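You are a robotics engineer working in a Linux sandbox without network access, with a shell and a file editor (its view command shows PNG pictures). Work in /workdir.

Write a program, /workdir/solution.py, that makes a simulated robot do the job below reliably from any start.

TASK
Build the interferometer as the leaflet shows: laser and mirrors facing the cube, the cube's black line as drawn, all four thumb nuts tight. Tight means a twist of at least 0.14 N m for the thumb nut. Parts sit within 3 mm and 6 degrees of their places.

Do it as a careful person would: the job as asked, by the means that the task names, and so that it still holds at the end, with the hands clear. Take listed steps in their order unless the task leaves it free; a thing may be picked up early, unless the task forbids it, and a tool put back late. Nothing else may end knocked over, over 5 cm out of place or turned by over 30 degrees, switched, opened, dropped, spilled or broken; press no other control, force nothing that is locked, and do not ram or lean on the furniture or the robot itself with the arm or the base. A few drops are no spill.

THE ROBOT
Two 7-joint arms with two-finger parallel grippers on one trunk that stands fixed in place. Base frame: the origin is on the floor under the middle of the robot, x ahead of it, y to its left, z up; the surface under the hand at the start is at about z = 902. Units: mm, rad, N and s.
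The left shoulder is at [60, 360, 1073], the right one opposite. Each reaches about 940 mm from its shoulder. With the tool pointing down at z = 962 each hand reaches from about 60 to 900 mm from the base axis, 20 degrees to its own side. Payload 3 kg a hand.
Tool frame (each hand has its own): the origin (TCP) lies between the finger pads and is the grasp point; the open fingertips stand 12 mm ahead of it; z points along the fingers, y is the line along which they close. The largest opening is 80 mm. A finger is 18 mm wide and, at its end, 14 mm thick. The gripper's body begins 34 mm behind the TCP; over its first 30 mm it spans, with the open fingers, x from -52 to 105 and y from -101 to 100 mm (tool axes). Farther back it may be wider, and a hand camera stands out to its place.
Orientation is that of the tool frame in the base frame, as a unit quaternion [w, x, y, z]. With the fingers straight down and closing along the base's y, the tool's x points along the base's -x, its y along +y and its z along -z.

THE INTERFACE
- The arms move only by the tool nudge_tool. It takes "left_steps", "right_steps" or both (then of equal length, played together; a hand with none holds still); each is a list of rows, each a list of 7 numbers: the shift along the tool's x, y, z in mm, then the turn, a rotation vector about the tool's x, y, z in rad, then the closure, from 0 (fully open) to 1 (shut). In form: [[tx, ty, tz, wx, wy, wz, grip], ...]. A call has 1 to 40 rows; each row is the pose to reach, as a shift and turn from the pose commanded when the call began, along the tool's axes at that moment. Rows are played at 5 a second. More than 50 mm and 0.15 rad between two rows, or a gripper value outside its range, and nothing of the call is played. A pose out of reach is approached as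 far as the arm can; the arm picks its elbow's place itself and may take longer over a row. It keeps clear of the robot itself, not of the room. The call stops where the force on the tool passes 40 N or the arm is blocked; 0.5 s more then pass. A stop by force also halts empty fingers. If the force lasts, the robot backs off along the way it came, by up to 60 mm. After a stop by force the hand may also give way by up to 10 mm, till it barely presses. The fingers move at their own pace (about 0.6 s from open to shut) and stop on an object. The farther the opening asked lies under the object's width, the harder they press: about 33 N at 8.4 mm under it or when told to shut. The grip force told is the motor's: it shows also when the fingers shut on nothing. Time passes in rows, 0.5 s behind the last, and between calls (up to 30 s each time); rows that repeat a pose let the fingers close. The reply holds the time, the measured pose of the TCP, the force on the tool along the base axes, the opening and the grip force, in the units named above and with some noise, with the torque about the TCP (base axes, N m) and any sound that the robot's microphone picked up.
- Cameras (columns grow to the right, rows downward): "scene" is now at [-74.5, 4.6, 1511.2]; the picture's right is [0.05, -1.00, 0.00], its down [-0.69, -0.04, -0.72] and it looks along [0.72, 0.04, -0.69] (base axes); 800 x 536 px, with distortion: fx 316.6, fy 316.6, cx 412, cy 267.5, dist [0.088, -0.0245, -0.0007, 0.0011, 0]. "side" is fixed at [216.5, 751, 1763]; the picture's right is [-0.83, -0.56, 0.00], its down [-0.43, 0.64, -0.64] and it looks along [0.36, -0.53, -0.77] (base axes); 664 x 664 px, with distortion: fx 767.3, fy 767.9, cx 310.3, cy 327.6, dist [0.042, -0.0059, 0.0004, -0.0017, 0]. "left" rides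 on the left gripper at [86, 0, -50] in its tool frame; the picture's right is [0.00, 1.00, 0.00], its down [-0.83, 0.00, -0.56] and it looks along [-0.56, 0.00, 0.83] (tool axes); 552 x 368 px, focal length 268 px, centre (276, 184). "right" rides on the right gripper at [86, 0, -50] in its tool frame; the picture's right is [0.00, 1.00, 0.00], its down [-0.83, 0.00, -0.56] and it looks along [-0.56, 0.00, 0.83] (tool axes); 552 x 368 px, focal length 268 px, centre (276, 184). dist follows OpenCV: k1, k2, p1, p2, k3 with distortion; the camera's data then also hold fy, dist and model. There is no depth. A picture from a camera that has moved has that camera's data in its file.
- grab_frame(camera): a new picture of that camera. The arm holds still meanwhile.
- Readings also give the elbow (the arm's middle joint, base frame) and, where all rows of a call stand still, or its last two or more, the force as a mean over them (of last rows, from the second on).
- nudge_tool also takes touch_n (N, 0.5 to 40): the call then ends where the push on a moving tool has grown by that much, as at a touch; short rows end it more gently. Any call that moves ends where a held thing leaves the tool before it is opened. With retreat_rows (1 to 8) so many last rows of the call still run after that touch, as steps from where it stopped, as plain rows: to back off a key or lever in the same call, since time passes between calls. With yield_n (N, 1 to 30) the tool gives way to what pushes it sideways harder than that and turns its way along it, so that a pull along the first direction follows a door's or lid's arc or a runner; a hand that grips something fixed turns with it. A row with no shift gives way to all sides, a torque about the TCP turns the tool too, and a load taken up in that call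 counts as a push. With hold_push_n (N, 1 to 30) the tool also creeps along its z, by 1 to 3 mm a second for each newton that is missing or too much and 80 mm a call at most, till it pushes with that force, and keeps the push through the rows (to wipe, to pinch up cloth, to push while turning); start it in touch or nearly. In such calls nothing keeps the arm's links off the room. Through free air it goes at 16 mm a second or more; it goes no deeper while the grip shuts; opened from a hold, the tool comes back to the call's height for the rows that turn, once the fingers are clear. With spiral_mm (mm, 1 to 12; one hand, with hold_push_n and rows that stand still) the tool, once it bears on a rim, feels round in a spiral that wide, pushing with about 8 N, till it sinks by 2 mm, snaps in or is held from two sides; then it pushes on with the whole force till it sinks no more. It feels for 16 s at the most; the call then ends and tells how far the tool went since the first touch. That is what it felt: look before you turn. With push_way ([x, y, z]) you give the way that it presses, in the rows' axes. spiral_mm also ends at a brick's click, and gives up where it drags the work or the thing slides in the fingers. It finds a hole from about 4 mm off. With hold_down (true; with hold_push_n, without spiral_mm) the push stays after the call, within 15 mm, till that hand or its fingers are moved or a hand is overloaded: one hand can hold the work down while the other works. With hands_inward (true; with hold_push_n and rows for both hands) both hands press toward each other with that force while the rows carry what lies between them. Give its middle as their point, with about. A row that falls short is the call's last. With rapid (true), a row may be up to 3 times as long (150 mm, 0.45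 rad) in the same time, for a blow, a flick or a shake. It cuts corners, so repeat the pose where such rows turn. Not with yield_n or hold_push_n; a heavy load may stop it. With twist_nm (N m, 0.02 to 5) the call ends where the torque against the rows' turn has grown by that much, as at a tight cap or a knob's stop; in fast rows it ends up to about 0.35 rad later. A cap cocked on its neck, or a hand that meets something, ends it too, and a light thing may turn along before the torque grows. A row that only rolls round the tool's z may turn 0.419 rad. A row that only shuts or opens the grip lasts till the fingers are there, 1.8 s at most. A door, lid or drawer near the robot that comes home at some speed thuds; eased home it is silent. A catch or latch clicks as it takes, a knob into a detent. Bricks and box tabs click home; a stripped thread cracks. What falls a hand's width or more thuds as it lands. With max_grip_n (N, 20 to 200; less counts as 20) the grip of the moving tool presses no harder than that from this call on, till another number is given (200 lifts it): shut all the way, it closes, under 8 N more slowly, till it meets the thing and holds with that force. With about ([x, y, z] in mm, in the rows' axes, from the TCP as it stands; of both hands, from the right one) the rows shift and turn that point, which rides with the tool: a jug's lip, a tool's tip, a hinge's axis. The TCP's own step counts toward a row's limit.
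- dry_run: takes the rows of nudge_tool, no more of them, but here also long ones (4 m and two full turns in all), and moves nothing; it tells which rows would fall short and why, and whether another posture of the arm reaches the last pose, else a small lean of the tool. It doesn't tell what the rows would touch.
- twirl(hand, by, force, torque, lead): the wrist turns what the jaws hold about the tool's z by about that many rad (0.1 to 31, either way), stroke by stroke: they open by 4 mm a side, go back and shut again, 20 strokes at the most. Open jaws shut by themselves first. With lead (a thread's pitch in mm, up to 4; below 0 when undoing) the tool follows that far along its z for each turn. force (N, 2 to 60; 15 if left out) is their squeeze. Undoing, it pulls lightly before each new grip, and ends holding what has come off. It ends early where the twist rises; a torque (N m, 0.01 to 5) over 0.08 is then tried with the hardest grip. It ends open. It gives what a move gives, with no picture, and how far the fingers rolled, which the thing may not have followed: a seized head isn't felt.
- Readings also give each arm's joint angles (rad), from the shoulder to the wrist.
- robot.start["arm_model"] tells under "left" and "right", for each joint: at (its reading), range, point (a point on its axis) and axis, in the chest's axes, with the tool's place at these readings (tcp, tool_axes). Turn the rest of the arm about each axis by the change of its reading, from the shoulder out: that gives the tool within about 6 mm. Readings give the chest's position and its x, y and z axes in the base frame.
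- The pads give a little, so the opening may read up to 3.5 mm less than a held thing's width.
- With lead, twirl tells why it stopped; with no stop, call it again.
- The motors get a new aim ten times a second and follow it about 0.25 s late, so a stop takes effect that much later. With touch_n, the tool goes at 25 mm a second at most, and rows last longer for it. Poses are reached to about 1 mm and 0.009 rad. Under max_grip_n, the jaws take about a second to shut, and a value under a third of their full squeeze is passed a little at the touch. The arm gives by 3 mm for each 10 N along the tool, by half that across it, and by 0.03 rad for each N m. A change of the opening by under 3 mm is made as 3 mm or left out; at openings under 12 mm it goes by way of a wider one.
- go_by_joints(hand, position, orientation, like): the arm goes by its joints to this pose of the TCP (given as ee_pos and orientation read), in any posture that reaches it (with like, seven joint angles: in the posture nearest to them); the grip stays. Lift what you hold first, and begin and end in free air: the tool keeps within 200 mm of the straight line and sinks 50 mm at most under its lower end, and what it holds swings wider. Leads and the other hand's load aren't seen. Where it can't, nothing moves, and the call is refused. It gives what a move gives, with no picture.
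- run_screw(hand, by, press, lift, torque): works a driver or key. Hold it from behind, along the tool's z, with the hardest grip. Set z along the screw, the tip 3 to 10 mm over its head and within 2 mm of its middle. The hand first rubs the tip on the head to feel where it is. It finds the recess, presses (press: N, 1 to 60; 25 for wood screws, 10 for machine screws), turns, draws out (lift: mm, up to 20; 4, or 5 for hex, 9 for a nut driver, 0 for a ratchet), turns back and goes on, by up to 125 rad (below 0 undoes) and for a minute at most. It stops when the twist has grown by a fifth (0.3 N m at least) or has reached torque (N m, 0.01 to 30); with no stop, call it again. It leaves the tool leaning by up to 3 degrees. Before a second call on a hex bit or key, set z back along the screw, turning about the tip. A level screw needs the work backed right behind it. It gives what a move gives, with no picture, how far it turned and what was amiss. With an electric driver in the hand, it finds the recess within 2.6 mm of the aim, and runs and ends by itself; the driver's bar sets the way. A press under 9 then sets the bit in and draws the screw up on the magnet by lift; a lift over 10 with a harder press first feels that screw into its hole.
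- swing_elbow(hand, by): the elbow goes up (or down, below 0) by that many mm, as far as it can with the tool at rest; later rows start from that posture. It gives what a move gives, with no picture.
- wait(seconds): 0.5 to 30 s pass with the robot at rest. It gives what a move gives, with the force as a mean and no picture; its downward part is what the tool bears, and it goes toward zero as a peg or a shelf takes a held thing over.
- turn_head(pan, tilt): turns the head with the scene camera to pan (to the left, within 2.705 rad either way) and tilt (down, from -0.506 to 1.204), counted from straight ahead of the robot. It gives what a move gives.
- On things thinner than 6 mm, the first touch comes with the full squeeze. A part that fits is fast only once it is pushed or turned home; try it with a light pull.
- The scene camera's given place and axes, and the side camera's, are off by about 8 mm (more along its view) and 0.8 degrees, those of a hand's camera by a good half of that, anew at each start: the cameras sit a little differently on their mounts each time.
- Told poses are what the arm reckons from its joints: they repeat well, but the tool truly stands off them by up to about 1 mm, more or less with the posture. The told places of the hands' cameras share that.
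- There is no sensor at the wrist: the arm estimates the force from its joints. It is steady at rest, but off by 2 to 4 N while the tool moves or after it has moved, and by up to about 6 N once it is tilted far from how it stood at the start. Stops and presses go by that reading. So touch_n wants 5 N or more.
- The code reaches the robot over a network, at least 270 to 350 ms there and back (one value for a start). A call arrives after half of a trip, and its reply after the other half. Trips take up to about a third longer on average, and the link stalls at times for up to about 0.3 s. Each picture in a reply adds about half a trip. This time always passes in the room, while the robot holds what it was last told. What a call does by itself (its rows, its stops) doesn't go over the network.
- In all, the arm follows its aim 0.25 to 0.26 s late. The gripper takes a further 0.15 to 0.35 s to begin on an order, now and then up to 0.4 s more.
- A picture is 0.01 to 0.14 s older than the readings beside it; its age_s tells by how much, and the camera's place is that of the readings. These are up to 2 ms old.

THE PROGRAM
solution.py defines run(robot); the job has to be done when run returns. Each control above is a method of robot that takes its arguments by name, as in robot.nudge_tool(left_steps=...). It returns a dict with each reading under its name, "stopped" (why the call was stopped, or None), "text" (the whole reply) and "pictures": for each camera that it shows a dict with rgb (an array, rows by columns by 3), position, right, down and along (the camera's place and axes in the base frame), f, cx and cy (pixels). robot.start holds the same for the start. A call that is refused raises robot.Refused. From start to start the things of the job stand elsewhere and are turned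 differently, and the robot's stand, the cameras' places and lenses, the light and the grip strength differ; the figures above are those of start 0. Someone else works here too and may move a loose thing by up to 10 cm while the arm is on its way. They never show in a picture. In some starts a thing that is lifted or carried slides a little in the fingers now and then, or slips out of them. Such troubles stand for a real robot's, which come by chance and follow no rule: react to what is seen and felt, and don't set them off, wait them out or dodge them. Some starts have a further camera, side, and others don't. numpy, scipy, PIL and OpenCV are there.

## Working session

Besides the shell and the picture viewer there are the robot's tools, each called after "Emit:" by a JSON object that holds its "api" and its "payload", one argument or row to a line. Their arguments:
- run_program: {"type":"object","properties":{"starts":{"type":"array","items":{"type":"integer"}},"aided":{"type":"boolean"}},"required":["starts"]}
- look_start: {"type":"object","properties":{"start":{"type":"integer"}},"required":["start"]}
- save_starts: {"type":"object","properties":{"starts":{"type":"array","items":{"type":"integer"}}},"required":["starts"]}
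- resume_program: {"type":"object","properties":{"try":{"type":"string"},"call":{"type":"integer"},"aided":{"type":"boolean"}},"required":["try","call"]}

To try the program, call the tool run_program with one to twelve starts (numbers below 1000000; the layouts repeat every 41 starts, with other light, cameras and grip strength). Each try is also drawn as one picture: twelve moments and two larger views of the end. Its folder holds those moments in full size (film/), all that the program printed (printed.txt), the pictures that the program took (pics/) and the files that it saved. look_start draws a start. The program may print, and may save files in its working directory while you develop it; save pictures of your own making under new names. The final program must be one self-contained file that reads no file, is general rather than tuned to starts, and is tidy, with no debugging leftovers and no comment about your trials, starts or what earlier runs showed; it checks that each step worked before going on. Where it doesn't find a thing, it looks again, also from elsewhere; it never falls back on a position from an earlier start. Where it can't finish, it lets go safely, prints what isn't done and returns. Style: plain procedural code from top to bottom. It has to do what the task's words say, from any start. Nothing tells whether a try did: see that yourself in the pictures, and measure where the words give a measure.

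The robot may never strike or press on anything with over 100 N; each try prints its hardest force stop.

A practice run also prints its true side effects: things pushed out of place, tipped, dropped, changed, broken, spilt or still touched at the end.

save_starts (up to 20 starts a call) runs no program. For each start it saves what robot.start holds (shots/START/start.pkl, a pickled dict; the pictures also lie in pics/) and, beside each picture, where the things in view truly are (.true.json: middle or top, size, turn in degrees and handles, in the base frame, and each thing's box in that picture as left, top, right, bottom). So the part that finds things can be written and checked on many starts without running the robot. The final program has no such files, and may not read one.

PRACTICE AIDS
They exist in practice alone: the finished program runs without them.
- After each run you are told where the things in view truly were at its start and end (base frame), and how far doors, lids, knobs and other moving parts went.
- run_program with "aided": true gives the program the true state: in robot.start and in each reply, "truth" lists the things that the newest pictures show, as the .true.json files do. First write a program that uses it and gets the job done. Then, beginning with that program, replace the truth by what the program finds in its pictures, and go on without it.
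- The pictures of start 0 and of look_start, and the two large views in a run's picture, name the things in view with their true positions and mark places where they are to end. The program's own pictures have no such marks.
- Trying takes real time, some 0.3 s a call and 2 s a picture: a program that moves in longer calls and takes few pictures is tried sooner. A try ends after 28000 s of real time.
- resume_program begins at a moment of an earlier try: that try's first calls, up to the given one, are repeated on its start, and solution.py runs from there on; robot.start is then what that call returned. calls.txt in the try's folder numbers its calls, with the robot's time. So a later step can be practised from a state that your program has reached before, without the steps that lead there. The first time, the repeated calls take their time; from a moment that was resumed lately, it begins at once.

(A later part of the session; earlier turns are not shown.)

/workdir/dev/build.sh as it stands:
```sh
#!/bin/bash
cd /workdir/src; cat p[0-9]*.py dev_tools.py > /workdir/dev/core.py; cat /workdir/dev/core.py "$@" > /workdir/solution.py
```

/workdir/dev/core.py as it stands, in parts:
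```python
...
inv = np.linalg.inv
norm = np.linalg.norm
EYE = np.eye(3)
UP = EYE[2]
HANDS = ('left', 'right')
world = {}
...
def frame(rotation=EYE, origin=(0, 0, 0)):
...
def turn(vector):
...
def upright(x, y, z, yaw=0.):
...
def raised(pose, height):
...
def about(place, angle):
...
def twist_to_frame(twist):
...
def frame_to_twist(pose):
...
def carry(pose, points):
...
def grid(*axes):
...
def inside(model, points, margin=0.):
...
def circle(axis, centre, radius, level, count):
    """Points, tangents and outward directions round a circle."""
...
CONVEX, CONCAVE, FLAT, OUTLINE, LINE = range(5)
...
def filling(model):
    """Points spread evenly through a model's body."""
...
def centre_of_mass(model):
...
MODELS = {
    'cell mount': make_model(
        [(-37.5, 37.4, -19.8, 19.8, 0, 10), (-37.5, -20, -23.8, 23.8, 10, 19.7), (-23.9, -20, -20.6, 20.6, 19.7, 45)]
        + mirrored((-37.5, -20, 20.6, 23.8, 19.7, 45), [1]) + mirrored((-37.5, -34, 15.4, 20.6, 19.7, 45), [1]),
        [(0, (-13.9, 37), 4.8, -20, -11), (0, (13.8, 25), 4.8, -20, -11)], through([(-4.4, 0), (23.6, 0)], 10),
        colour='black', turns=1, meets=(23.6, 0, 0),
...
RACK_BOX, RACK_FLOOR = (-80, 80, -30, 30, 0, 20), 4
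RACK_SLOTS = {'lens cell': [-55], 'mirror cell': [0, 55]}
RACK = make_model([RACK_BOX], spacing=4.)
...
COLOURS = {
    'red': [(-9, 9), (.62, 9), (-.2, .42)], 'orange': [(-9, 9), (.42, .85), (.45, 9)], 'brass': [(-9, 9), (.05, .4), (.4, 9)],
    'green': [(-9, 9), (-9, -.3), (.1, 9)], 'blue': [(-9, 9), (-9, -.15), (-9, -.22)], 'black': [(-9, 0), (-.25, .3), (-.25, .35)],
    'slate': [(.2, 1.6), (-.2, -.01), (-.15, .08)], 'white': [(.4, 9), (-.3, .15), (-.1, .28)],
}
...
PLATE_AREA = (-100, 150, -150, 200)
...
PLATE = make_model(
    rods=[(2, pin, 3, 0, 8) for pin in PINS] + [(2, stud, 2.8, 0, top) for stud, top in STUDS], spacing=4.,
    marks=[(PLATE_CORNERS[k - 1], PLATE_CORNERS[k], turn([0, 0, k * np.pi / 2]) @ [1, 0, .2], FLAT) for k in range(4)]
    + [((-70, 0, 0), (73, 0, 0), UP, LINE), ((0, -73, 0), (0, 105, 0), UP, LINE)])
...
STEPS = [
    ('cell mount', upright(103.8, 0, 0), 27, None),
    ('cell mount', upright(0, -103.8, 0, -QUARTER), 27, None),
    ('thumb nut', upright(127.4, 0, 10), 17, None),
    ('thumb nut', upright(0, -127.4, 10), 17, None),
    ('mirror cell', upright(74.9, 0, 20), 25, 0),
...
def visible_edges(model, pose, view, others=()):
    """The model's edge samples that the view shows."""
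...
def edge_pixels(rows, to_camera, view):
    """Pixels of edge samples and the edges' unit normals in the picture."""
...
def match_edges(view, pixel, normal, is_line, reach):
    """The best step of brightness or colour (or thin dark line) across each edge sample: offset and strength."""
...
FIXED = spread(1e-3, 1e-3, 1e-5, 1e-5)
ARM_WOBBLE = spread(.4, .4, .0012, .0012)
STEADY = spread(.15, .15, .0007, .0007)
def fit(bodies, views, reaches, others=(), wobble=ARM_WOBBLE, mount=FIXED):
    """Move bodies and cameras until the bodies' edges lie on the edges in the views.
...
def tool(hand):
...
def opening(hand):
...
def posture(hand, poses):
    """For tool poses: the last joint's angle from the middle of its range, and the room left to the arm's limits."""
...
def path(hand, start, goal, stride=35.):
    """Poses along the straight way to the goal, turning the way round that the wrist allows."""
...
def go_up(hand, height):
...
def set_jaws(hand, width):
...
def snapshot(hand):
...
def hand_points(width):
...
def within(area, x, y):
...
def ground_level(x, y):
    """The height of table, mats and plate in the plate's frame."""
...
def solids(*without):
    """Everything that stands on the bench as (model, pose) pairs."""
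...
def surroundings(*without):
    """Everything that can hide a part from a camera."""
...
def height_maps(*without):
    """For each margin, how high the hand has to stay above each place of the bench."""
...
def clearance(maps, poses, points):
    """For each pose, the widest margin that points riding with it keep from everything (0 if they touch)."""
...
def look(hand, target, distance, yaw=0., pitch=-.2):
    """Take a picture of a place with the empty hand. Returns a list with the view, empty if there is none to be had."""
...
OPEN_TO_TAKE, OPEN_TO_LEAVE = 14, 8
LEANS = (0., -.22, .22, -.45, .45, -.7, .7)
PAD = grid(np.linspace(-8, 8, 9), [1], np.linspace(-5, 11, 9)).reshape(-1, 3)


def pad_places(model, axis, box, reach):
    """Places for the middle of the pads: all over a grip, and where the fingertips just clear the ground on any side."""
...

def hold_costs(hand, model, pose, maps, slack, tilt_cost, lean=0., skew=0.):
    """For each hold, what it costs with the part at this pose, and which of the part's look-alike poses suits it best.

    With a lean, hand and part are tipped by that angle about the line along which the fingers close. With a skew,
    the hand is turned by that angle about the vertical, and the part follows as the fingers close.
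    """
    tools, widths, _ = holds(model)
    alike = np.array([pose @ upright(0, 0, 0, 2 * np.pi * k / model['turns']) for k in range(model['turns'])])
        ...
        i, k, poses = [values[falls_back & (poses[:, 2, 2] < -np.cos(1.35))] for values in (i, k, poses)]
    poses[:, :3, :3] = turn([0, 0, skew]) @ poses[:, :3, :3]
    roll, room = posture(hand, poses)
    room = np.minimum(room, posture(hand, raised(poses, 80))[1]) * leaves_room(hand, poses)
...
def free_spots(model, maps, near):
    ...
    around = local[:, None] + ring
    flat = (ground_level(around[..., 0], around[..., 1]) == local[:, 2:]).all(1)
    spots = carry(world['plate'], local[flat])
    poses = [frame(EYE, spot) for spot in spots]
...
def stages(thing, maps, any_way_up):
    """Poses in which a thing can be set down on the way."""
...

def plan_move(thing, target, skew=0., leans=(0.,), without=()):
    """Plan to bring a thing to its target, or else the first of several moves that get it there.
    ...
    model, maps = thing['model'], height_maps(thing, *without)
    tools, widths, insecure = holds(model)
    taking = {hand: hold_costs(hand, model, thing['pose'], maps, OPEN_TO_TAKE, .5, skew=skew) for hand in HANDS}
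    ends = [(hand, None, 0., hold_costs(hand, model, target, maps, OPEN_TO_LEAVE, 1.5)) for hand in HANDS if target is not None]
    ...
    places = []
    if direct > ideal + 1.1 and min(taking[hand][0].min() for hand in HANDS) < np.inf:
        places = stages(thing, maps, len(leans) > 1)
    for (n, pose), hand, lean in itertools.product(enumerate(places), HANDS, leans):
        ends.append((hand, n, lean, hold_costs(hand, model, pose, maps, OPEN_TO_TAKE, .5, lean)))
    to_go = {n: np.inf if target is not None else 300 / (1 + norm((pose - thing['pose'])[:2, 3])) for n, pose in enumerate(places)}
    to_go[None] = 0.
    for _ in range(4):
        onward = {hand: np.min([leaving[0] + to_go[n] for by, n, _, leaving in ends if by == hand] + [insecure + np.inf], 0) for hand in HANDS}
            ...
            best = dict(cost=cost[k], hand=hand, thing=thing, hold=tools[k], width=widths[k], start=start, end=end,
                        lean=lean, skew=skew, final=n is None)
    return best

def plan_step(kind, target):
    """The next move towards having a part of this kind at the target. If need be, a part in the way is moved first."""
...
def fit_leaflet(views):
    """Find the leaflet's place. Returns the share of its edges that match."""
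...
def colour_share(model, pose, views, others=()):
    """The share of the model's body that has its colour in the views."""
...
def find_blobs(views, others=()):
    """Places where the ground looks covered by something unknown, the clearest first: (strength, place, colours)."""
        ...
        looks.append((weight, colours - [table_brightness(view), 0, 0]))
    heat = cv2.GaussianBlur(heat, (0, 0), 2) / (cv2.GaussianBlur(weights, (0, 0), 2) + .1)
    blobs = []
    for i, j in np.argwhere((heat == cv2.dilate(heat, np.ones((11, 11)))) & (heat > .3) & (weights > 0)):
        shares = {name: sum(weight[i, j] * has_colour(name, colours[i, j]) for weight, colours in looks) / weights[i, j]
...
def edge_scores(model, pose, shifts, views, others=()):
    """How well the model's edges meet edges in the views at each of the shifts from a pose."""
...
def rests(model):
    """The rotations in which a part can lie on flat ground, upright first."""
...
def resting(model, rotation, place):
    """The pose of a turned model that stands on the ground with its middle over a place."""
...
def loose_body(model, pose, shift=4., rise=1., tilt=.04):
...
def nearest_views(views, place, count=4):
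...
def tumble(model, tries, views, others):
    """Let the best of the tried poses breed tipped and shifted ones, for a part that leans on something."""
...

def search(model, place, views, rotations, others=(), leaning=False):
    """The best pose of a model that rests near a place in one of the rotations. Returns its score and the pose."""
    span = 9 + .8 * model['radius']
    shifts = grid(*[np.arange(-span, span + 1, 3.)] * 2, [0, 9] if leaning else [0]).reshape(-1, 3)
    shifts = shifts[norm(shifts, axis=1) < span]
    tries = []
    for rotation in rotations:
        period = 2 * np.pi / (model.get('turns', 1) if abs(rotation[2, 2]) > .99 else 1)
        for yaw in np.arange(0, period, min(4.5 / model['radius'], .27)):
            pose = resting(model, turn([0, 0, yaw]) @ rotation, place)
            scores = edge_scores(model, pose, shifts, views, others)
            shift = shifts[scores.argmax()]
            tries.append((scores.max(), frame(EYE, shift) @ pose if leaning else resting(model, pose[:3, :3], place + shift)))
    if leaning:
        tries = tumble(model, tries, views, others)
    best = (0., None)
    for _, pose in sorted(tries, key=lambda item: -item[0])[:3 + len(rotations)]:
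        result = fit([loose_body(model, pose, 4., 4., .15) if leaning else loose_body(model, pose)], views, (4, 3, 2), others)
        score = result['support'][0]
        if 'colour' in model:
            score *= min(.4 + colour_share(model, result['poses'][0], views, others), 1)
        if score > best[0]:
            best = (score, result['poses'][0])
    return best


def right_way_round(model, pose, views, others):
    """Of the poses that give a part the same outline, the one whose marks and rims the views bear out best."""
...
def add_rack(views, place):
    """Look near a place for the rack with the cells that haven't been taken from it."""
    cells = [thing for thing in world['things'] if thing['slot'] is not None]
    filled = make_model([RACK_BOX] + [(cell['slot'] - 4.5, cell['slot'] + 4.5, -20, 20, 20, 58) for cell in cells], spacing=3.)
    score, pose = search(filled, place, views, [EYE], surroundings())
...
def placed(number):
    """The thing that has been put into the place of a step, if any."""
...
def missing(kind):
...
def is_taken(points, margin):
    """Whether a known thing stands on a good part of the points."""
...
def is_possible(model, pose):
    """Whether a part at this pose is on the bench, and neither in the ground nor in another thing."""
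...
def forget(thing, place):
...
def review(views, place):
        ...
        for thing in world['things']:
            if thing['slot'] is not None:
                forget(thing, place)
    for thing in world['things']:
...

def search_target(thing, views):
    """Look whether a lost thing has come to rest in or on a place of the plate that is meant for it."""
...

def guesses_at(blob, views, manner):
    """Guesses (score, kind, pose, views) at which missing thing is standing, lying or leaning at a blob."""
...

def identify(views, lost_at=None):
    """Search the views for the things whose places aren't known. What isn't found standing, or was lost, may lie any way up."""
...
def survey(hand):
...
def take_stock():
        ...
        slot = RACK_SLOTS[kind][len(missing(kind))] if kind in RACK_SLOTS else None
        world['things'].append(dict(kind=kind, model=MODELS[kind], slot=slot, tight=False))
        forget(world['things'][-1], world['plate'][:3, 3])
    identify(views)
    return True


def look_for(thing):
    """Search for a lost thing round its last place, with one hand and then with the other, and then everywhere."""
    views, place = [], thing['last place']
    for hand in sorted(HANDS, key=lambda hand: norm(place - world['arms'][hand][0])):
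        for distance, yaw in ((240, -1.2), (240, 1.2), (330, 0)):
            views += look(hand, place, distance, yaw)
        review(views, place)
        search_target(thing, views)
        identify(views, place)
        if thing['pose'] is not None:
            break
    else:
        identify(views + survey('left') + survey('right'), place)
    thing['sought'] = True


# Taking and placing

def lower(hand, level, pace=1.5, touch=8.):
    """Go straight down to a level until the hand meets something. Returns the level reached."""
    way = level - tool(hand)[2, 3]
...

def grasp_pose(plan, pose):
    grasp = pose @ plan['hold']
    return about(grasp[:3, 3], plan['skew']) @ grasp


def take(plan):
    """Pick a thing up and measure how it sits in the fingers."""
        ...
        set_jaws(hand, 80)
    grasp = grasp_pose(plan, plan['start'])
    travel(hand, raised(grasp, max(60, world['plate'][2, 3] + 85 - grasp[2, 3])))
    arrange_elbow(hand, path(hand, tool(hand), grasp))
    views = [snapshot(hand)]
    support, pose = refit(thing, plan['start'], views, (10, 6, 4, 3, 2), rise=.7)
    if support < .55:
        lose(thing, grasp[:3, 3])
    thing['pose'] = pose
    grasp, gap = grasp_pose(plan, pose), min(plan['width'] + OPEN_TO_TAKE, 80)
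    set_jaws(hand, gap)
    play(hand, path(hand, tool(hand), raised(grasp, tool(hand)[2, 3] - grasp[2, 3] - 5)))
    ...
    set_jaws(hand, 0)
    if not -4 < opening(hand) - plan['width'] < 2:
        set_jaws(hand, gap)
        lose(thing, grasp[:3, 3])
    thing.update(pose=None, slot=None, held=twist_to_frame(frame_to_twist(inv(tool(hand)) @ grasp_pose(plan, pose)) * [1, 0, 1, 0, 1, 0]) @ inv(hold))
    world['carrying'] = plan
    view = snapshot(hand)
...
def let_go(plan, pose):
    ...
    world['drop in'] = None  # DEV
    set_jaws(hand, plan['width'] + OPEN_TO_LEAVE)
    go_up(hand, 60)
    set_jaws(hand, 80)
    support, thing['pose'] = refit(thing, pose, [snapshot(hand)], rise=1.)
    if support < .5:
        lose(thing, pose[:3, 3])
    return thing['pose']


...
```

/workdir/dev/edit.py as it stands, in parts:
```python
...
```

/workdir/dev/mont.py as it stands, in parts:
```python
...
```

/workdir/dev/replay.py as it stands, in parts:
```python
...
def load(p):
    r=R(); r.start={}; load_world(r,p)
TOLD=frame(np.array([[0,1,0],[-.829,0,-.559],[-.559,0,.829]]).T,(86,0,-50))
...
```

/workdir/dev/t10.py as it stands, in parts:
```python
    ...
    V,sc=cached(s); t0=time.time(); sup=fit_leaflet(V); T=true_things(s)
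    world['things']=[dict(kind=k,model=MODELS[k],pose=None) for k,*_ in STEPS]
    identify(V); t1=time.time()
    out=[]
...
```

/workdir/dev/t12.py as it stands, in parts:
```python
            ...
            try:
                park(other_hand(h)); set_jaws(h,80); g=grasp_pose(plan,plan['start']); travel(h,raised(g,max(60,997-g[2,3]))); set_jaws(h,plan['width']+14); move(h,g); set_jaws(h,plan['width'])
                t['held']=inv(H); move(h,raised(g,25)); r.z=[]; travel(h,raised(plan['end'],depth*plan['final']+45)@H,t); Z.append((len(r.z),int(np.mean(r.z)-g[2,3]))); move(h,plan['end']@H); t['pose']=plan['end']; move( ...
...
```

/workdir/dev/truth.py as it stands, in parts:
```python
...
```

```bash
cd /workdir/dev; cat > /tmp/e3.py <<'E'
from edit import *
# --- finding
sub('p7',"""    heat = cv2.GaussianBlur(heat, (0, 0), 2) / (cv2.GaussianBlur(weights, (0, 0), 2) + .1)
""","""    heat = (weights > 0) * cv2.GaussianBlur(heat, (0, 0), 2) / (cv2.GaussianBlur(weights, (0, 0), 2) + .1)
""")
sub('p7',""" & (heat > .3) & (weights > 0)):""",""" & (heat > .3)):""")
swap('p7','search','''
def search(model, place, views, rotations, others=(), leaning=False):
    """The best pose of a model that rests near a place in one of the rotations. Returns its score and the pose."""
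    span = 9 + .8 * model['radius']
    lifts = [0, 9, 18, 27, 36][:5 if is_taken(place + 5 * UP[None], span) else 2] if leaning else [0]
    shifts = grid(*[np.arange(-span, span + 1, 3.)] * 2, lifts).reshape(-1, 3)
    shifts = shifts[norm(shifts[:, :2], axis=1) < span]
    tries = []
    for rotation in rotations:
        period = 2 * np.pi / (model.get('turns', 1) if abs(rotation[2, 2]) > .99 else 1)
        for yaw in np.arange(0, period, min(4.5 / model['radius'], .27)):
            pose = resting(model, turn([0, 0, yaw]) @ rotation, place)
            scores = edge_scores(model, pose, shifts, views, others)
            shift = shifts[scores.argmax()]
            tries.append((scores.max(), frame(EYE, shift) @ pose if leaning else resting(model, pose[:3, :3], place + shift)))
    if leaning:
        tries = tumble(model, tries, views, others)
    best = (0., None)
    for _, pose in sorted(tries, key=lambda item: -item[0])[:3 + len(rotations)]:
        result = fit([loose_body(model, pose, 4., 4., .15) if leaning else loose_body(model, pose)], views, (4, 3, 2), others)
        score, pose = result['support'][0] - .04 * leaning, result['poses'][0]
        if 'colour' in model:
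            score *= min(.4 + colour_share(model, pose, views, others), 1) * is_possible(model, pose)
        if score > best[0]:
            best = (score, pose)
    return best
''')
sub('p7',"""    cells = [thing for thing in world['things'] if thing['slot'] is not None]
""","""    cells = [thing for thing in world['things'] if thing['in rack']]
""")
sub('p7',"""            if thing['slot'] is not None:
                forget""","""            if thing['in rack']:
                forget""")
swap('p7','accept','''
def accept(guess):
    """Give the guessed pose to a missing thing of its kind, if it can be there."""
    model, pose = MODELS[guess['kind']], guess['pose']
    if missing(guess['kind']) and is_possible(model, pose):
        if model.get('marked'):
            pose = right_way_round(model, pose, guess['views'], surroundings())
        note('  found', guess['kind'], guess['score'], tw(inv(world['plate']) @ pose))  # DEV
        keep('found', guess['views'][0], [(model, pose)])  # DEV
        missing(guess['kind'])[0].update({'pose': pose, 'in rack': False})
''')
swap('p7','search_target','''
def search_seats(thing, views):
    """Look whether a lost thing has come to rest in its slot of the rack, or in or on a place that is meant for it."""
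    model, guesses = thing['model'], []
    seats = [(world['plate'] @ place, depth, False) for number, (kind, place, depth, _) in enumerate(STEPS)
             if kind == thing['kind'] and placed(number) is None]
    if thing['slot'] is not None and world['rack'] is not None:
        seats.append((world['rack'] @ upright(thing['slot'], 0, RACK_FLOOR), 16, True))
    for seat, depth, in_rack in seats:
        if views and norm((seat[:3, 3] - thing['last place'])[:2]) < 70 and not is_taken(carry(seat, [[0, 0, 40]]), 0.):
            base = (RACK, world['rack']) if in_rack else (PLATE, world['plate'])
            others = [other for other in solids() if other[0] is not base[0]]
            cameras = fit([(*base, base[1], FIXED)], views, (4, 3, 2), others, 2 * ARM_WOBBLE)['cameras']
            aligned = [dict(view, camera=camera) for view, camera in zip(views, cameras)]
            for height, tilt in itertools.product(np.arange(0, depth + 1, 4), (.02, .15)):
                result = fit([loose_body(model, raised(seat, height), 2., 3., tilt)], aligned, (6, 4, 3, 2), surroundings(), STEADY)
                share = colour_share(model, result['poses'][0], aligned, surroundings())
                guesses.append((result['support'][0] * min(.4 + share, 1) - .3 * tilt, result['poses'][0], aligned, in_rack))
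    score, pose, aligned, in_rack = max(guesses, key=lambda guess: guess[0], default=(0, None, None, None))
    if guesses: note('  at seat', score, in_rack, tw(inv(world['plate']) @ pose))  # DEV
    if score > .62:
        thing.update({'pose': right_way_round(model, pose, aligned, surroundings()) if model.get('marked') else pose, 'in rack': in_rack})
''')
swap('p7','guesses_at','''
def examine(blobs, views, manner):
    """Find the missing things that are standing, lying or leaning at the blobs. Returns the doubtful guesses, best first."""
    doubtful = []
    for blob in blobs:
        _, place, shares = blob
        near, guesses = nearest_views(views, place), []
        if world['rack'] is None and shares['red'] + shares['blue'] > .1:
            add_rack(near, place)
        coloured = max(shares[name] for name in ('red', 'blue', 'orange', 'brass', 'green')) > .5
        for kind, model in MODELS.items():
            likely = shares[model['colour']] > .15 or (model['colour'] in ('white', 'slate') and not coloured)
            if likely and missing(kind) and (manner == 'leaning' or not is_taken(place + 5 * UP[None], 3.)):
                score, pose = search(model, place, near, [EYE] if manner == 'standing' else rests(model), surroundings(), manner == 'leaning')
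                guesses += [dict(score=score, kind=kind, pose=pose, views=near, blob=blob)] * bool(score)
        best = max(guesses, key=lambda guess: guess['score'], default=None)
        if best and best['score'] > (.66 if manner == 'standing' else .72):
            accept(best)
        else:
            doubtful += guesses
    return sorted(doubtful, key=lambda guess: -guess['score'])
''')
swap('p7','identify','''
def identify(views, place, reach):
    """Search the views round a place for lost things, which may lie any way up. Returns the doubtful guesses."""
    blobs = sorted(find_blobs(views, surroundings()), key=lambda blob: norm(blob[1] - place) / reach - blob[0])[:12]
    doubtful = examine(blobs, views, 'lying')
    promise = [max([guess['score'] for guess in doubtful if guess['blob'] is blob], default=-1) + .1 * blob[0] for blob in blobs]
    blobs = [blobs[k] for k in np.argsort(promise)[:-4:-1]] + [(1., place, dict.fromkeys(COLOURS, 1.))]
    return doubtful + examine(blobs, views, 'leaning')
''')
sub('p8',"""        world['things'].append(dict(kind=kind, model=MODELS[kind], slot=slot, tight=False))
        forget(world['things'][-1], world['plate'][:3, 3])
    identify(views)
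    return True
""","""        world['things'].append({'kind': kind, 'model': MODELS[kind], 'slot': slot, 'in rack': slot is not None, 'tight': False})
        forget(world['things'][-1], world['plate'][:3, 3])
    for guess in reversed(examine(find_blobs(views, surroundings()), views, 'standing')):
        for thing in missing(guess['kind']) * is_possible(MODELS[guess['kind']], guess['pose']):
            forget(thing, guess['pose'][:3, 3])
    return True
""")
swap('p8','look_for','''
def look_for(thing):
    """Search for a lost thing round its last place, with one hand and then with the other, and then everywhere."""
    views, doubtful, place = [], [], thing['last place']
    for hand in sorted(HANDS, key=lambda hand: norm(place - world['arms'][hand][0])):
        close = [view for distance, yaw in ((240, -1.2), (240, 1.2), (330, 0)) for view in look(hand, place, distance, yaw)]
        if close:
            views += close
            review(views, place)
            search_seats(thing, views)
            doubtful += identify(views, place, 150) if thing['pose'] is None else []
        if thing['pose'] is not None:
            break
    else:
        doubtful += identify(views + survey('left') + survey('right'), place, 900)
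        for guess in sorted(doubtful, key=lambda guess: -guess['score']):
            if guess['score'] > .48 and guess['kind'] == thing['kind']:
                accept(guess)
    thing['sought'] = True
''')
sub('p8',"""    thing.update(pose=None, slot=None, held=twist_to_frame(frame_to_twist(inv(tool(hand)) @ grasp_pose(plan, pose)) * [1, 0, 1, 0, 1, 0]) @ inv(hold))
""","""    offset = twist_to_frame(frame_to_twist(inv(tool(hand)) @ pose @ hold) * [1, 0, 1, 0, 1, 0])
    thing.update({'pose': None, 'in rack': False, 'held': offset @ inv(hold)})
""")
sub('p8',"""def grasp_pose(plan, pose):
    grasp = pose @ plan['hold']
    return about(grasp[:3, 3], plan['skew']) @ grasp


""","")
sub('p8',"grasp = grasp_pose(plan, plan['start'])","grasp = plan['start'] @ hold")
sub('p8',"grasp, gap = grasp_pose(plan, pose), min","grasp, gap = pose @ hold, min")
sub('p8',"    if not -4 < opening(hand) - plan['width'] < 2:","    if not -4 - 40 * plan['skew'] < opening(hand) - plan['width'] < 2:")
sub('p8',"    set_jaws(hand, plan['width'] + OPEN_TO_LEAVE)\n    go_up(hand, 60)","    set_jaws(hand, plan['width'] + OPEN_TO_LEAVE)\n    go_up(hand, 60)")
# --- planning
swap('p6','holds','''
def holds(model, skew=SQUARE):
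    """The ways to hold a part: tool poses in its frame, the widths gripped, and how insecure each way is.

    A skew is a turn of the hand about its x and z, out of square with the part's faces.
    """
    if ('holds', skew) not in model:
        found = []
        for (axis, box), side, angle in itertools.product(model['grips'], (1, -1), np.radians(np.arange(0, 360, 7.5))):
            box, across = np.reshape(box, (3, 2)), side * EYE[axis]
            along = turn(angle * across) @ -EYE[axis - 1]
            rotation = np.c_[np.cross(across, along), across, along] @ turn([skew[0], 0, skew[1]])
            thickness = (box[axis, 1] - box[axis, 0]) / np.cos(norm(skew))
            width = thickness + 20 * np.tan(norm(skew))
            hand, pads = hand_points(width + 2) @ rotation.T, [PAD * [1, way * (thickness / 2 - 2), 1] @ rotation.T for way in (1, -1)]
            reach = 2.6 + abs(rotation) @ [9.5, (width + 44) / 2, 9]
            for centre in pad_places(model, axis, box, reach) if width < 75 else []:
                origin = centre - 3 * rotation[:, 2]
                contact = min(inside(model, pad + origin).mean() for pad in pads)
                near = hand[norm(hand + origin - model['middle'], axis=1) < model['radius'] + 1] if contact > .1 else None
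                if near is not None and not inside(model, near + origin, .5).any():
                    lever = norm(np.cross(across, model.get('meets', centre_of_mass(model)) - centre))
                    found.append((frame(rotation, origin), width, .06 / contact + .3 * (1 - contact) + .008 * lever))
        model['holds', skew] = [np.array([row[k] for row in found]).reshape(shape) for k, shape in enumerate([(-1, 4, 4), -1, -1])]
    return model['holds', skew]
''')
sub('p6',"""LEANS = (0., -.22, .22, -.45, .45, -.7, .7)
""","""LEANS = (0., -.22, .22, -.45, .45, -.7, .7)
SQUARE = (0., 0.)
""")
sub('p6',"def hold_costs(hand, model, pose, maps, slack, tilt_cost, lean=0., skew=0.):","def hold_costs(hand, model, pose, maps, slack, tilt_cost, lean=0., skew=SQUARE):")
sub('p6',"""    With a lean, hand and part are tipped by that angle about the line along which the fingers close. With a skew,
    the hand is turned by that angle about the vertical, and the part follows as the fingers close.
    \"\"\"
    tools, widths, _ = holds(model)""","""    With a lean, hand and part are tipped by that angle about the line along which the fingers close.
    \"\"\"
    tools, widths, _ = holds(model, skew)""")
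sub('p6',"""    poses[:, :3, :3] = turn([0, 0, skew]) @ poses[:, :3, :3]
""","")
sub('p6',"""    flat = (ground_level(around[..., 0], around[..., 1]) == local[:, 2:]).all(1)
""","""    flat = (ground_level(around[..., 0], around[..., 1]) == local[:, 2:]).all(1) & (local[:, 2] < 0)
""")
sub('p6',"""    \"\"\"A few places of flat ground with room round them, near a point and where both hands reach.\"\"\"""","""    \"\"\"A few places of flat ground off the plate with room round them, near a point and where both hands reach.\"\"\"""")
sub('p6',"def plan_move(thing, target, skew=0., leans=(0.,), without=()):","def plan_move(thing, target, leans=LEANS[:1], skew=SQUARE, without=()):")
sub('p6',"    tools, widths, insecure = holds(model)\n    taking","    tools, widths, insecure = holds(model, skew)\n    taking")
sub('p6',"min(taking[hand][0].min() for hand in HANDS) < np.inf:","min(taking[hand][0].min(initial=np.inf) for hand in HANDS) < np.inf:")
sub('p6',"hold_costs(hand, model, pose, maps, OPEN_TO_TAKE, .5, lean)))","hold_costs(hand, model, pose, maps, OPEN_TO_TAKE, .5, lean, skew)))")
sub('p6',"lean=lean, skew=skew, final","lean=lean, skew=norm(skew), final")
swap('p6','plan_step','''
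def plans_for(loose, kind, target):
    """Batches of plans that help to get a part of this kind to the target, from the plainest to the most roundabout."""
    wanted = [thing for thing in loose if thing['kind'] == kind]
    for thing in loose:
        if within(PLATE_AREA, *carry(inv(world['plate']) @ thing['pose'], thing['model']['middle'])[:2]):
            yield [plan_move(thing, target if thing['kind'] == kind else None)]
            yield [plan_move(thing, None)]
    yield [plan_move(thing, target) for thing in wanted if thing['pose'][2, 2] > .9]
    for leans in (LEANS[:3], LEANS):
        yield [plan_move(thing, target, leans) for thing in wanted]
    for thing in wanted:
        near = [other for other in loose if 0 < norm((thing['pose'] - other['pose'])[:2, 3]) < 190]
        if near and plan_move(thing, None, without=near)['cost'] < plan_move(thing, None)['cost'] - 9:
            gain = [min(plan_move(thing, None, without=[other])['cost'], 99) + norm((thing['pose'] - other['pose'])[:2, 3]) / 100 for other in near]
            for k in np.argsort(gain):
                yield [plan_move(near[k], None)]
    for size in (.12, .22, .32, .42):
        skews = [tuple(skew) for skew in circle(2, (0, 0), size, 0, 8)[0][:, :2]]
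        yield [plan_move(thing, None, skew=skew) for thing in wanted for skew in skews]


def plan_step(kind, target):
    """The next move towards having a part of this kind at the target.

    What has fallen on the plate is dealt with first. If need be, a part in the way is moved, or the part is first
    brought into the open with a skew hold.
    """
    loose = [thing for thing in world['things'] if thing['step'] is None and thing['pose'] is not None]
    for plans in plans_for(loose, kind, target):
        if min([plan['cost'] for plan in plans], default=np.inf) < np.inf:
            return min(plans, key=lambda plan: plan['cost'])
    for thing in loose:
        if thing['kind'] == kind:
            forget(thing, thing['pose'][:3, 3])
    raise LookupError(f'no {kind} can be taken')
''')
E
PYTHONPATH=. python3 /tmp/e3.py; ./build.sh; ls ../runs/022_start8/w*_8.pkl | head -3
cat > t18.py <<'E'
"""plan from a saved world"""
from replay import *
import sys,time
load(sys.argv[1]); number=int(sys.argv[1].split('_')[-1][:-4])
for t in world['things']: t.setdefault('in rack',t['slot'] is not None)
world['failures']={h:[] for h in HANDS}
kind,place,*_=STEPS[number]
print(tw(inv(world['plate'])@world['leaflet']))
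for attempt in range(4):
    t0=time.time(); plan=plan_step(kind,world['plate']@place); H=plan['hold']
    print(round(time.time()-t0),plan['thing']['kind'],plan['hand'],plan['final'],round(plan['cost'],2),'w',plan['width'],'skew',plan['skew'],tw(H),np.degrees([np.arccos(-(plan[k]@H)[2,2]) for k in('start','end')]),tw(inv(world['plate'])@plan['start']),tw(inv(world['plate'])@plan['end']), clearance(height_maps(plan['thing']),plan['start']@H,hand_points(min(plan['width']+14,80))),posture(plan['hand'],plan['start']@H))
    plan['thing']['pose']=plan['end']
    if plan['final']: break
E
cd /tmp/w; PYTHONPATH=/workdir/dev python3 /workdir/dev/t18.py $(ls /workdir/runs/022_start8/w*_8.pkl | head -1)
```

```text
../runs/022_start8/w0692_8.pkl
../runs/022_start8/w0702_8.pkl
../runs/022_start8/w0716_8.pklTraceback (most recent call last):
  File "/workdir/dev/t18.py", line 2, in <module>
    from replay import *
  File "/workdir/dev/replay.py", line 2, in <module>
    from data import *
  File "/workdir/dev/data.py", line 2, in <module>
    from core import *
  File "/workdir/dev/core.py", line 8, in <module>
    import cv2
ModuleNotFoundError: No module named 'cv2'
```

```bash
cd /tmp/w; python3 /workdir/dev/t18.py /workdir/runs/022_start8/w0692_8.pkl
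```

```text
[181.8  40.9 -10.6   0.   -0.    0.1]
4 thumb nut right False 2.23 w 22.0 skew 0.0 [ -1.6   0.   14.6   0.  180.    0. ] [0.28 0.  ] [  3.9 -37.7  -0.4   0.2  -0.1  84.4] [-155.   165.   -12.    -0.     0.    90.1] [1.5] (array(0.23), array(55.85))
60 laser riser left False 2.07 w 64.92956048310289 skew 0.22 [ -15.6   -0.6   24.9 -163.9   11.4   43.9] [31.69 31.52] [ 291.5  355.1  -12.3    0.2   -0.2 -169. ] [-185.  -120.   -12.    -0.     0.    90.1] [3.] (array(0.77), array(11.78))
0 laser riser right True 0.84 w 59.0 skew 0.0 [ 34.   0.  16.   0. 180.   0.] [0.   0.03] [-185.  -120.   -12.    -0.     0.    90.1] [  0. 147.  -0.  -0.  -0.  90.] [14.] (array(0.24), array(31.6))
```

```bash
cd /workdir/dev; cat > /tmp/e4.py <<'E'
import sys; sys.path.insert(0,'/workdir/dev')
from edit import *
sub('p6',"""            yield [plan_move(thing, target if thing['kind'] == kind else None)]
""","""            for leans in (LEANS[:1], LEANS[:3]) if thing['kind'] == kind else ():
                yield [plan_move(thing, target, leans)]
""")
sub('p6',"places = stages(thing, maps, len(leans) > 1)","places = stages(thing, maps, len(leans) > 1 or target is None)")
sub('p6',"""    to_go = {n: np.inf if target is not None else 300 / (1 + norm((pose - thing['pose'])[:2, 3])) for n, pose in enumerate(places)}
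    to_go[None] = 0.
""","""    to_go = {None: 0.}
    for n, pose in enumerate(places):
        to_go[n] = abs(norm((pose - thing['pose'])[:2, 3]) - 220) / 150 - pose[2, 2] if target is None else np.inf
""")
E
python3 /tmp/e4.py; ./build.sh; grep -h -A1 "ways" ../runs/02[012]*/log.txt | grep -v "^--" | paste - - | sed -E 's/ +/ /g' | awk '{n=split($0,a,"]"); m=split(a[1],b," "); print b[m-1], b[m], a[2]}' | cut -c1-50 | sort -k4 | head -70; python3 - <<'E'
import sys; sys.path.insert(0,'/workdir/dev')
from truth import truth
import numpy as np
for n in range(30):
    T=truth(n); L=[t for t in T if t['name']=='lens cell']; M=[t for t in T if t['name']=='mirror cell']
    if L and M:
        print(n,[int(round((m['yaw']-np.degrees(np.arctan2(*(np.array(m['centre'])-L[0]['centre'])[1::-1]))+180)%360-180)) for m in M],end='; ')
E
```

```text
14. 46. 	10 clamp bridge left True 0.52 62 [-0. 0.
-0. 24. 	 found laser head 0.73 [ 99.8 442.2 -11.9
2. 42. 	 found laser head 0.78 [102. 441.9 -10.8 0
4. 46. 	 found laser head 0.89 [259.3 396.5 -11.4 
0. 61. 	 found laser head 0.9 [ 83.4 451.4 -10.7 -
3. 56. 	 found laser head 0.91 [255.8 399.7 -11.8 
0. 62. 	 found laser head 0.92 [ 54.1 349.5 -11.1 
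0. 46. 	 found laser head 0.92 [228.9 304.8 -10.2 
-0. 62. 	 found laser head 0.93 [ 50.4 348.8 -10.3
0. 43. 	 found laser head 0.93 [141.2 499.8 -11.1 
0. 31. 	 found laser head 0.94 [-224. 376.8 -12.1 
15. 15. 	 found lens cell 0.74 [-101.9 -187.5 -10.
28. 28. 	 found lens cell 0.83 [ -29.5 -163.1 -12.
-6. 62. 	 found mirror cell 0.77 [ 94.4 -126.9 -2.
-2. 32. 	 found mirror cell 0.83 [ 44.1 -266.6 -11
-10. 97. 	 found mirror cell 0.86 [ -10.6 -217.4 -
0. 57. 	5 mirror cell right True 0.43 9.0 [ 0. 0. 
74. 74. 	 found splitter cube 0.74 [-170. 313.1 -1
74. 74. 	 found splitter cube 0.81 [-169. 313.2 -1
62. 62. 	 found splitter cube 0.84 [ 231.8 366.8 -
62. 62. 	 found splitter cube 0.84 [-107.3 -239.4 
62. 62. 	 found splitter cube 0.86 [-30.5 385.7 -1
80. 80. 	 found splitter cube 0.87 [178.6 437.6 -9
41. 41. 	 found splitter cube 0.88 [ 16.9 260.6 -8
62. 62. 	 found splitter cube 0.88 [ 219.6 365.2 -
81. 81. 	 found splitter cube 0.88 [-10.3 308.5 -1
4. 4. 	 found splitter cube 0.88 [-132.4 108.8 1.2
19. 19. 	 found splitter cube 0.88 [-197.9 228.7 0
83. 83. 	 found splitter cube 0.89 [ 16. 261.9 -10
83. 83. 	 found splitter cube 0.91 [-87.3 349.3 -1
30. 30. 	 found splitter cube 0.93 [-176.7 126.3 -
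82. 82. 	 found splitter cube 0.95 [-175.4 127.6 -
38. 38. 	 found splitter cube 0.95 [-200.4 288.5 0
82. 82. 	 found splitter cube 0.96 [-129.1 116.3 -
0 [0, -1]; 1 [0, 0]; 2 [0, 0]; 3 [0, 0]; 4 [0, 0]; 5 [0, 0]; 6 [0, 0]; 7 [0, 0]; 8 [-1, 0]; 9 [0, 0]; 10 [0, 0]; 11 [1, 1]; 12 [0, 0]; 13 [0, 0]; 14 [-1, -1]; 15 [0, 1]; 16 [0, 0]; 17 [1, 0]; 18 [0, 0]; 19 [0, 0]; 20 [0, 0]; 21 [0, 0]; 22 [0, 0]; 23 [0, -1]; 24 [-1, 0]; 25 [0, 0]; 26 [-1, 0]; 27 [0, 0]; 28 [0, 0]; 29 [0, 0]; 
```

```bash
cd /workdir/dev; cat > /tmp/e5.py <<'E'
import sys; sys.path.insert(0,'/workdir/dev')
from edit import *
swap('p7','right_way_round','''
def right_way_round(model, pose, views, others, trust=0.):
    """Of the poses that give a part the same outline, the one whose marks and rims the views bear out best."""
    options = []
    for rotation in Rotation.create_group('O').as_matrix() if model.get('marked') else [EYE]:
        flip = frame(rotation, model['middle'] - rotation @ model['middle'])
        if norm(carry(flip, model['corners'])[:, None] - model['corners'], axis=2).min(1).max() < 1.5:
            evidence = .1 * (pose @ flip)[2, 2] + trust * np.allclose(rotation, EYE)
            for view in views:
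                rows = visible_edges(model, pose @ flip, view, others)
                rows = rows[rows[:, 12] == FLAT]
                if len(rows):
                    offset, strength = match_edges(view, *edge_pixels(rows, inv(view['camera']) @ pose @ flip, view), rows[:, 12] == LINE, 2)
                    evidence += (strength ** 2 / (strength ** 2 + 36) * (abs(offset) < 1.2) - .35).sum()
            options.append((evidence, pose @ flip))
    if len(options) > 1: note('  ways', trust, np.array(sorted(o[0] for o in options)).round()[-4:], [round(o[0]) for o in options if np.allclose(o[1], pose)], model['colour'])  # DEV
    return max(options, key=lambda option: option[0])[1]
''')
sub('p7',"""        if model.get('marked'):
            pose = right_way_round(model, pose, guess['views'], surroundings())
""","""        pose = right_way_round(model, pose, guess['views'], surroundings())
""")
sub('p7',"right_way_round(model, pose, aligned, surroundings()) if model.get('marked') else pose,","right_way_round(model, pose, aligned, surroundings()),")
sub('p8',"""    support, thing['pose'] = refit(thing, pose, [snapshot(hand)], rise=1.)
    if support < .5:
        lose(thing, pose[:3, 3])
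    return thing['pose']
""","""    views = [snapshot(hand)]
    support, pose = refit(thing, pose, views, rise=1.)
    if support < .5:
        lose(thing, pose[:3, 3])
    thing['pose'] = right_way_round(thing['model'], pose, views, surroundings(thing), 8.)
    return thing['pose']
""")
E
python3 /tmp/e5.py; ./build.sh
sed -i "s/world\['things'\]=\[dict(kind=k,model=MODELS\[k\],pose=None) for k,\*_ in STEPS\]/new_things()/; s/identify(V); t1/examine(find_blobs(V,surroundings()),V,'standing'); t1/" t10.py
cat >> data.py <<'E'
def new_things():
    world['things']=[]
    for kind,*_ in STEPS:
        slot = RACK_SLOTS[kind][len(missing(kind))] if kind in RACK_SLOTS else None
        world['things'].append({'kind': kind, 'model': MODELS[kind], 'slot': slot, 'in rack': slot is not None, 'tight': False})
        forget(world['things'][-1], world['plate'][:3, 3])
E
sed -i "s/grasp_pose(plan,plan\['start'\])/plan['start']@H/" t12.py
sed -i "s/r=R(); r.start={}; load_world(r,p)/r=R(); r.start={}; load_world(r,p)\n    for t in world['things']:\n        if 'in rack' not in t: t['in rack']=t['slot'] is not None/" replay.py
cat > t19.py <<'E'
"""replay look_for: run, world call, views"""
from t16 import *
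V,lost=case(sys.argv[1],int(sys.argv[2]),int(sys.argv[3])); t=lost[0]; place=t['last place']; t0=time.time()
if t['kind']=='lens cell': t['slot']=-55
print([u['kind'] for u in lost], carry(inv(world['plate']),place))
review(V,place); search_seats(t,V); D=identify(V,place,150) if t['pose'] is None else []
print(round(time.time()-t0), t['pose'] is not None and tw(inv(world['plate'])@t['pose']), [(round(g['score'],2),tw(inv(world['plate'])@g['pose'])) for g in sorted(D,key=lambda g:-g['score'])[:3]])
E
cd /tmp/w; ls /tmp/cache*; (python3 /workdir/dev/t10.py 1 2 5 7 9 13 14 20 28 > t10.out 2>&1 &); python3 /workdir/dev/t19.py 022_start6 717 3;  python3 /workdir/dev/t19.py 022_start8 127 6; ls /workdir/runs/021_start3/w*; cat t10.out
```

```text
/tmp/cache1.pkl
/tmp/cache13.pkl
/tmp/cache14.pkl
/tmp/cache2.pkl
/tmp/cache20.pkl
/tmp/cache28.pkl
/tmp/cache5.pkl
/tmp/cache7.pkl
/tmp/cache9.pkl
['lens cell'] [ 116.81 -216.31    0.01]
1 [ 122.8 -216.3   -7.4    1.8    2.3   90.4] []
['thumb nut'] [ -8.08 -63.06   0.03]
4 [ 53.6 -26.    0.8  -0.2  -1.2   5.5] []
/workdir/runs/021_start3/w0062_0.pkl
/workdir/runs/021_start3/w0083_0.pkl
/workdir/runs/021_start3/w0115_0.pkl
/workdir/runs/021_start3/w0210_1.pkl
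/workdir/runs/021_start3/w0268_1.pkl
/workdir/runs/021_start3/w0338_1.pkl
```

```bash
cd /tmp/w; python3 /workdir/dev/t19.py 021_start3 268 3; python3 /workdir/dev/t19.py 021_start3 268 6; sleep 100; cat t10.out
```

```text
['cell mount'] [143.05 -24.18  -0.12]
48 [116.3 315.7  13.6 -72.8 -72.2  71.8] [(np.float64(0.42), array([146.9, -78.5,  28.6, 167.1,  34.3, -53.9])), (np.float64(0.39), array([146.8, -81.7,  28.7, 169.5,  29.3, -51.5])), (np.float64(0.28), array([ 164.2, -176.5,    5.5,  -49. ,   52.5,  -82.8]))]
['cell mount'] [143.05 -24.18  -0.12]
299 False [(np.float64(0.55), array([147.6, -80.7,  22.8, 163.9,  30.4, -64.2])), (np.float64(0.39), array([150.2, -78.8,  28.7, 168.7,  29.5, -51.4])), (np.float64(0.38), array([146.8, -82.2,  29. , 170. ,  28.3, -49.5]))]
1 25 0.87 []
2 28 0.85 ['MISSING thumb nut']
5 26 0.86 []
7 27 0.86 []
9 35 0.79 ['MISSING lens holder']
13 48 0.87 ['MISSING cell mount']
14 105 0.78 ['cell mount e2.6 0.2 up1.00', 'MISSING cell mount', 'MISSING thumb nut', 'MISSING viewing screen']
20 28 0.89 []
28 28 0.91 []
```

```bash
cd /tmp/w; cat > /tmp/t20.py <<'E'
import sys; sys.path.insert(0,'/workdir/dev')
from data import *
for s in map(int,sys.argv[1:]):
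    V,sc=cached(s); sup=fit_leaflet(V); T=true_things(s); new_things()
    B=find_blobs(V,surroundings())
    D=examine(B,V,'standing')
    for t in world['things']:
        if t['pose'] is None:
            print(s,t['kind'],[carry(inv(world['plate']),X[:3,3]).round() for k,X,_ in T if k==t['kind']])
            print('   ',[(round(g['score'],2),tw(inv(world['plate'])@g['pose'])[:3]) for g in D if g['kind']==t['kind']][:4])
            for k,X,_ in T:
                if k==t['kind'] and not is_taken(carry(X,filling(t['model'])),0):
                    near=nearest_views(V,X[:3,3]); r=fit([loose_body(t['model'],X)],near,(4,3,2),surroundings())
                    print('    true fit',r['support'],r['seen'],colour_share(t['model'],r['poses'][0],near,surroundings()),is_possible(t['model'],r['poses'][0]),[(round(b[0],2),int(norm(b[1]-X[:3,3]))) for b in B if norm(b[1]-X[:3,3])<50],[int(norm(v['camera'][:3,3]-X[:3,3])) for v in near])
E
python3 /tmp/t20.py 2 9 13 & python3 /tmp/t20.py 14; wait; tail -12 log.txt | cut -c1-150 >/dev/null
cat > /tmp/t21.py <<'E'
import sys; sys.path.insert(0,'/workdir/dev')
from t16 import *
V,lost=case('021_start3',268,3); t=lost[0]; m=t['model']
for u in world['things']:
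    if u['pose'] is not None: print(u['kind'],tw(inv(world['plate'])@u['pose'])[:3],end='; ')
X=world['plate']@twist_to_frame(np.array([116.3,315.7,13.6,-72.8,-72.2,71.8])/[1,1,1,57.3,57.3,57.3])
Y=world['plate']@twist_to_frame(np.array([147.6,-80.7,22.8,163.9,30.4,-64.2])/[1,1,1,57.3,57.3,57.3])
for Z in (X,Y):
    near=nearest_views(V,carry(Z,m['middle'])*[1,1,0]+[0,0,905]); r=fit([loose_body(m,Z,4,4,.15)],near,(4,3,2),surroundings()); print(r['support'],r['seen'],len(near),colour_share(m,r['poses'][0],near,surroundings()),is_possible(m,r['poses'][0]))
mont([overlay(v,[(m,X),(m,Y)],2) for v in V],2,'/workdir/v/a.png')
E
python3 /tmp/t21.py
```

```text
14 cell mount [array([ -49., -266.,  -10.]), array([-191., -325.,  -12.])]
    [(np.float64(0.65), array([-192. , -322.6,  -11.9])), (np.float64(0.55), array([ -48. , -265.7,  -11.1])), (np.float64(0.55), array([ -48. , -265.7,  -11.1])), (np.float64(0.5), array([415.1, 119.5, -11.9]))]
    true fit [0.54] [1200.] 0.8654938827366591 True [(np.float64(2.17), 5), (np.float64(2.15), 33)] [293, 322, 369, 383]
14 thumb nut [array([  22., -213.,  -10.]), array([  37., -401.,  -10.]), array([ 235., -220.,  -12.]), array([   5., -352.,  -10.])]
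    [(np.float64(0.65), array([   4.7, -352.1,  -10.5]))]
    true fit [0.62] [473.] 0.8962198531009785 True [(np.float64(1.9), 6)] [305, 318, 388, 452]
14 viewing screen [array([-72., 277., -10.])]
    [(np.float64(0.64), array([-73.8, 276.3, -10.4])), (np.float64(0.64), array([-73.8, 276.3, -10.4])), (np.float64(0.53), array([198.6,  42.7, -12.3])), (np.float64(0.53), array([ 215.5, -123.9,  -12.9]))]
    true fit [0.64] [1083.] 0.9807692307692307 True [(np.float64(1.95), 25), (np.float64(1.92), 28)] [297, 344, 359, 377]
2 thumb nut [array([ 220., -379.,  -13.]), array([   9., -202.,  -11.]), array([ -73., -282.,  -12.]), array([-117., -147.,  -12.])]
    [(np.float64(0.54), array([-116.4, -145.1,  -13. ]))]
    true fit [0.53] [481.] 0.9477781298270523 True [(np.float64(2.1), 6)] [313, 336, 342, 359]
9 lens holder [array([-17., 331., -10.])]
    [(np.float64(0.63), array([-15.6, 331.3, -12. ])), (np.float64(0.46), array([404.1, 290.1, -11.9])), (np.float64(0.45), array([406.1, 554.2, -11.9])), (np.float64(0.36), array([-366.4,  579.3,  -11.9]))]
    true fit [0.63] [1119.] 0.8508259245274488 True [(np.float64(2.15), 7)] [302, 325, 395, 415]
13 cell mount [array([-194.,  108.,  -14.]), array([ 256., -402.,  -16.])]
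    [(np.float64(0.64), array([ 257. , -401.1,  -13.4])), (np.float64(0.61), array([ 254.9, -401.8,  -11.8])), (np.float64(0.52), array([372. , 259.1, -11.8])), (np.float64(0.46), array([402.5, 393.7, -11.6]))]
    true fit [0.67] [1331.] 0.9402923259521536 True [(np.float64(2.09), 20), (np.float64(1.59), 27)] [346, 365, 630, 631]
cell mount [103.8   0.    0. ]; thumb nut [ 235.2 -286.   -12.8]; thumb nut [   0.5 -369.1  -11.1]; mirror cell [ 123.8 -299.2   -7.1]; mirror cell [ 123.8 -354.2   -7.1]; prism table [-208.3   49.1  -11.8]; splitter cube [-169.   313.2  -13. ]; laser riser [-49.3 323.  -10.7]; laser head [102.  441.9 -10.8]; clamp bridge [-247.5  299.8  -11.5]; thumb nut [  20.  -238.5  -10.9]; thumb nut [-277.     9.6  -12.8]; lens holder [  9.5 410.5 -10.7]; lens cell [ 123.9 -244.2   -7. ]; viewing screen [-393.1  584.8   29.9]; [0.] [0.] 0 0.0 True
[0.64] [1008.] 3 0.8372916500938572 True
```

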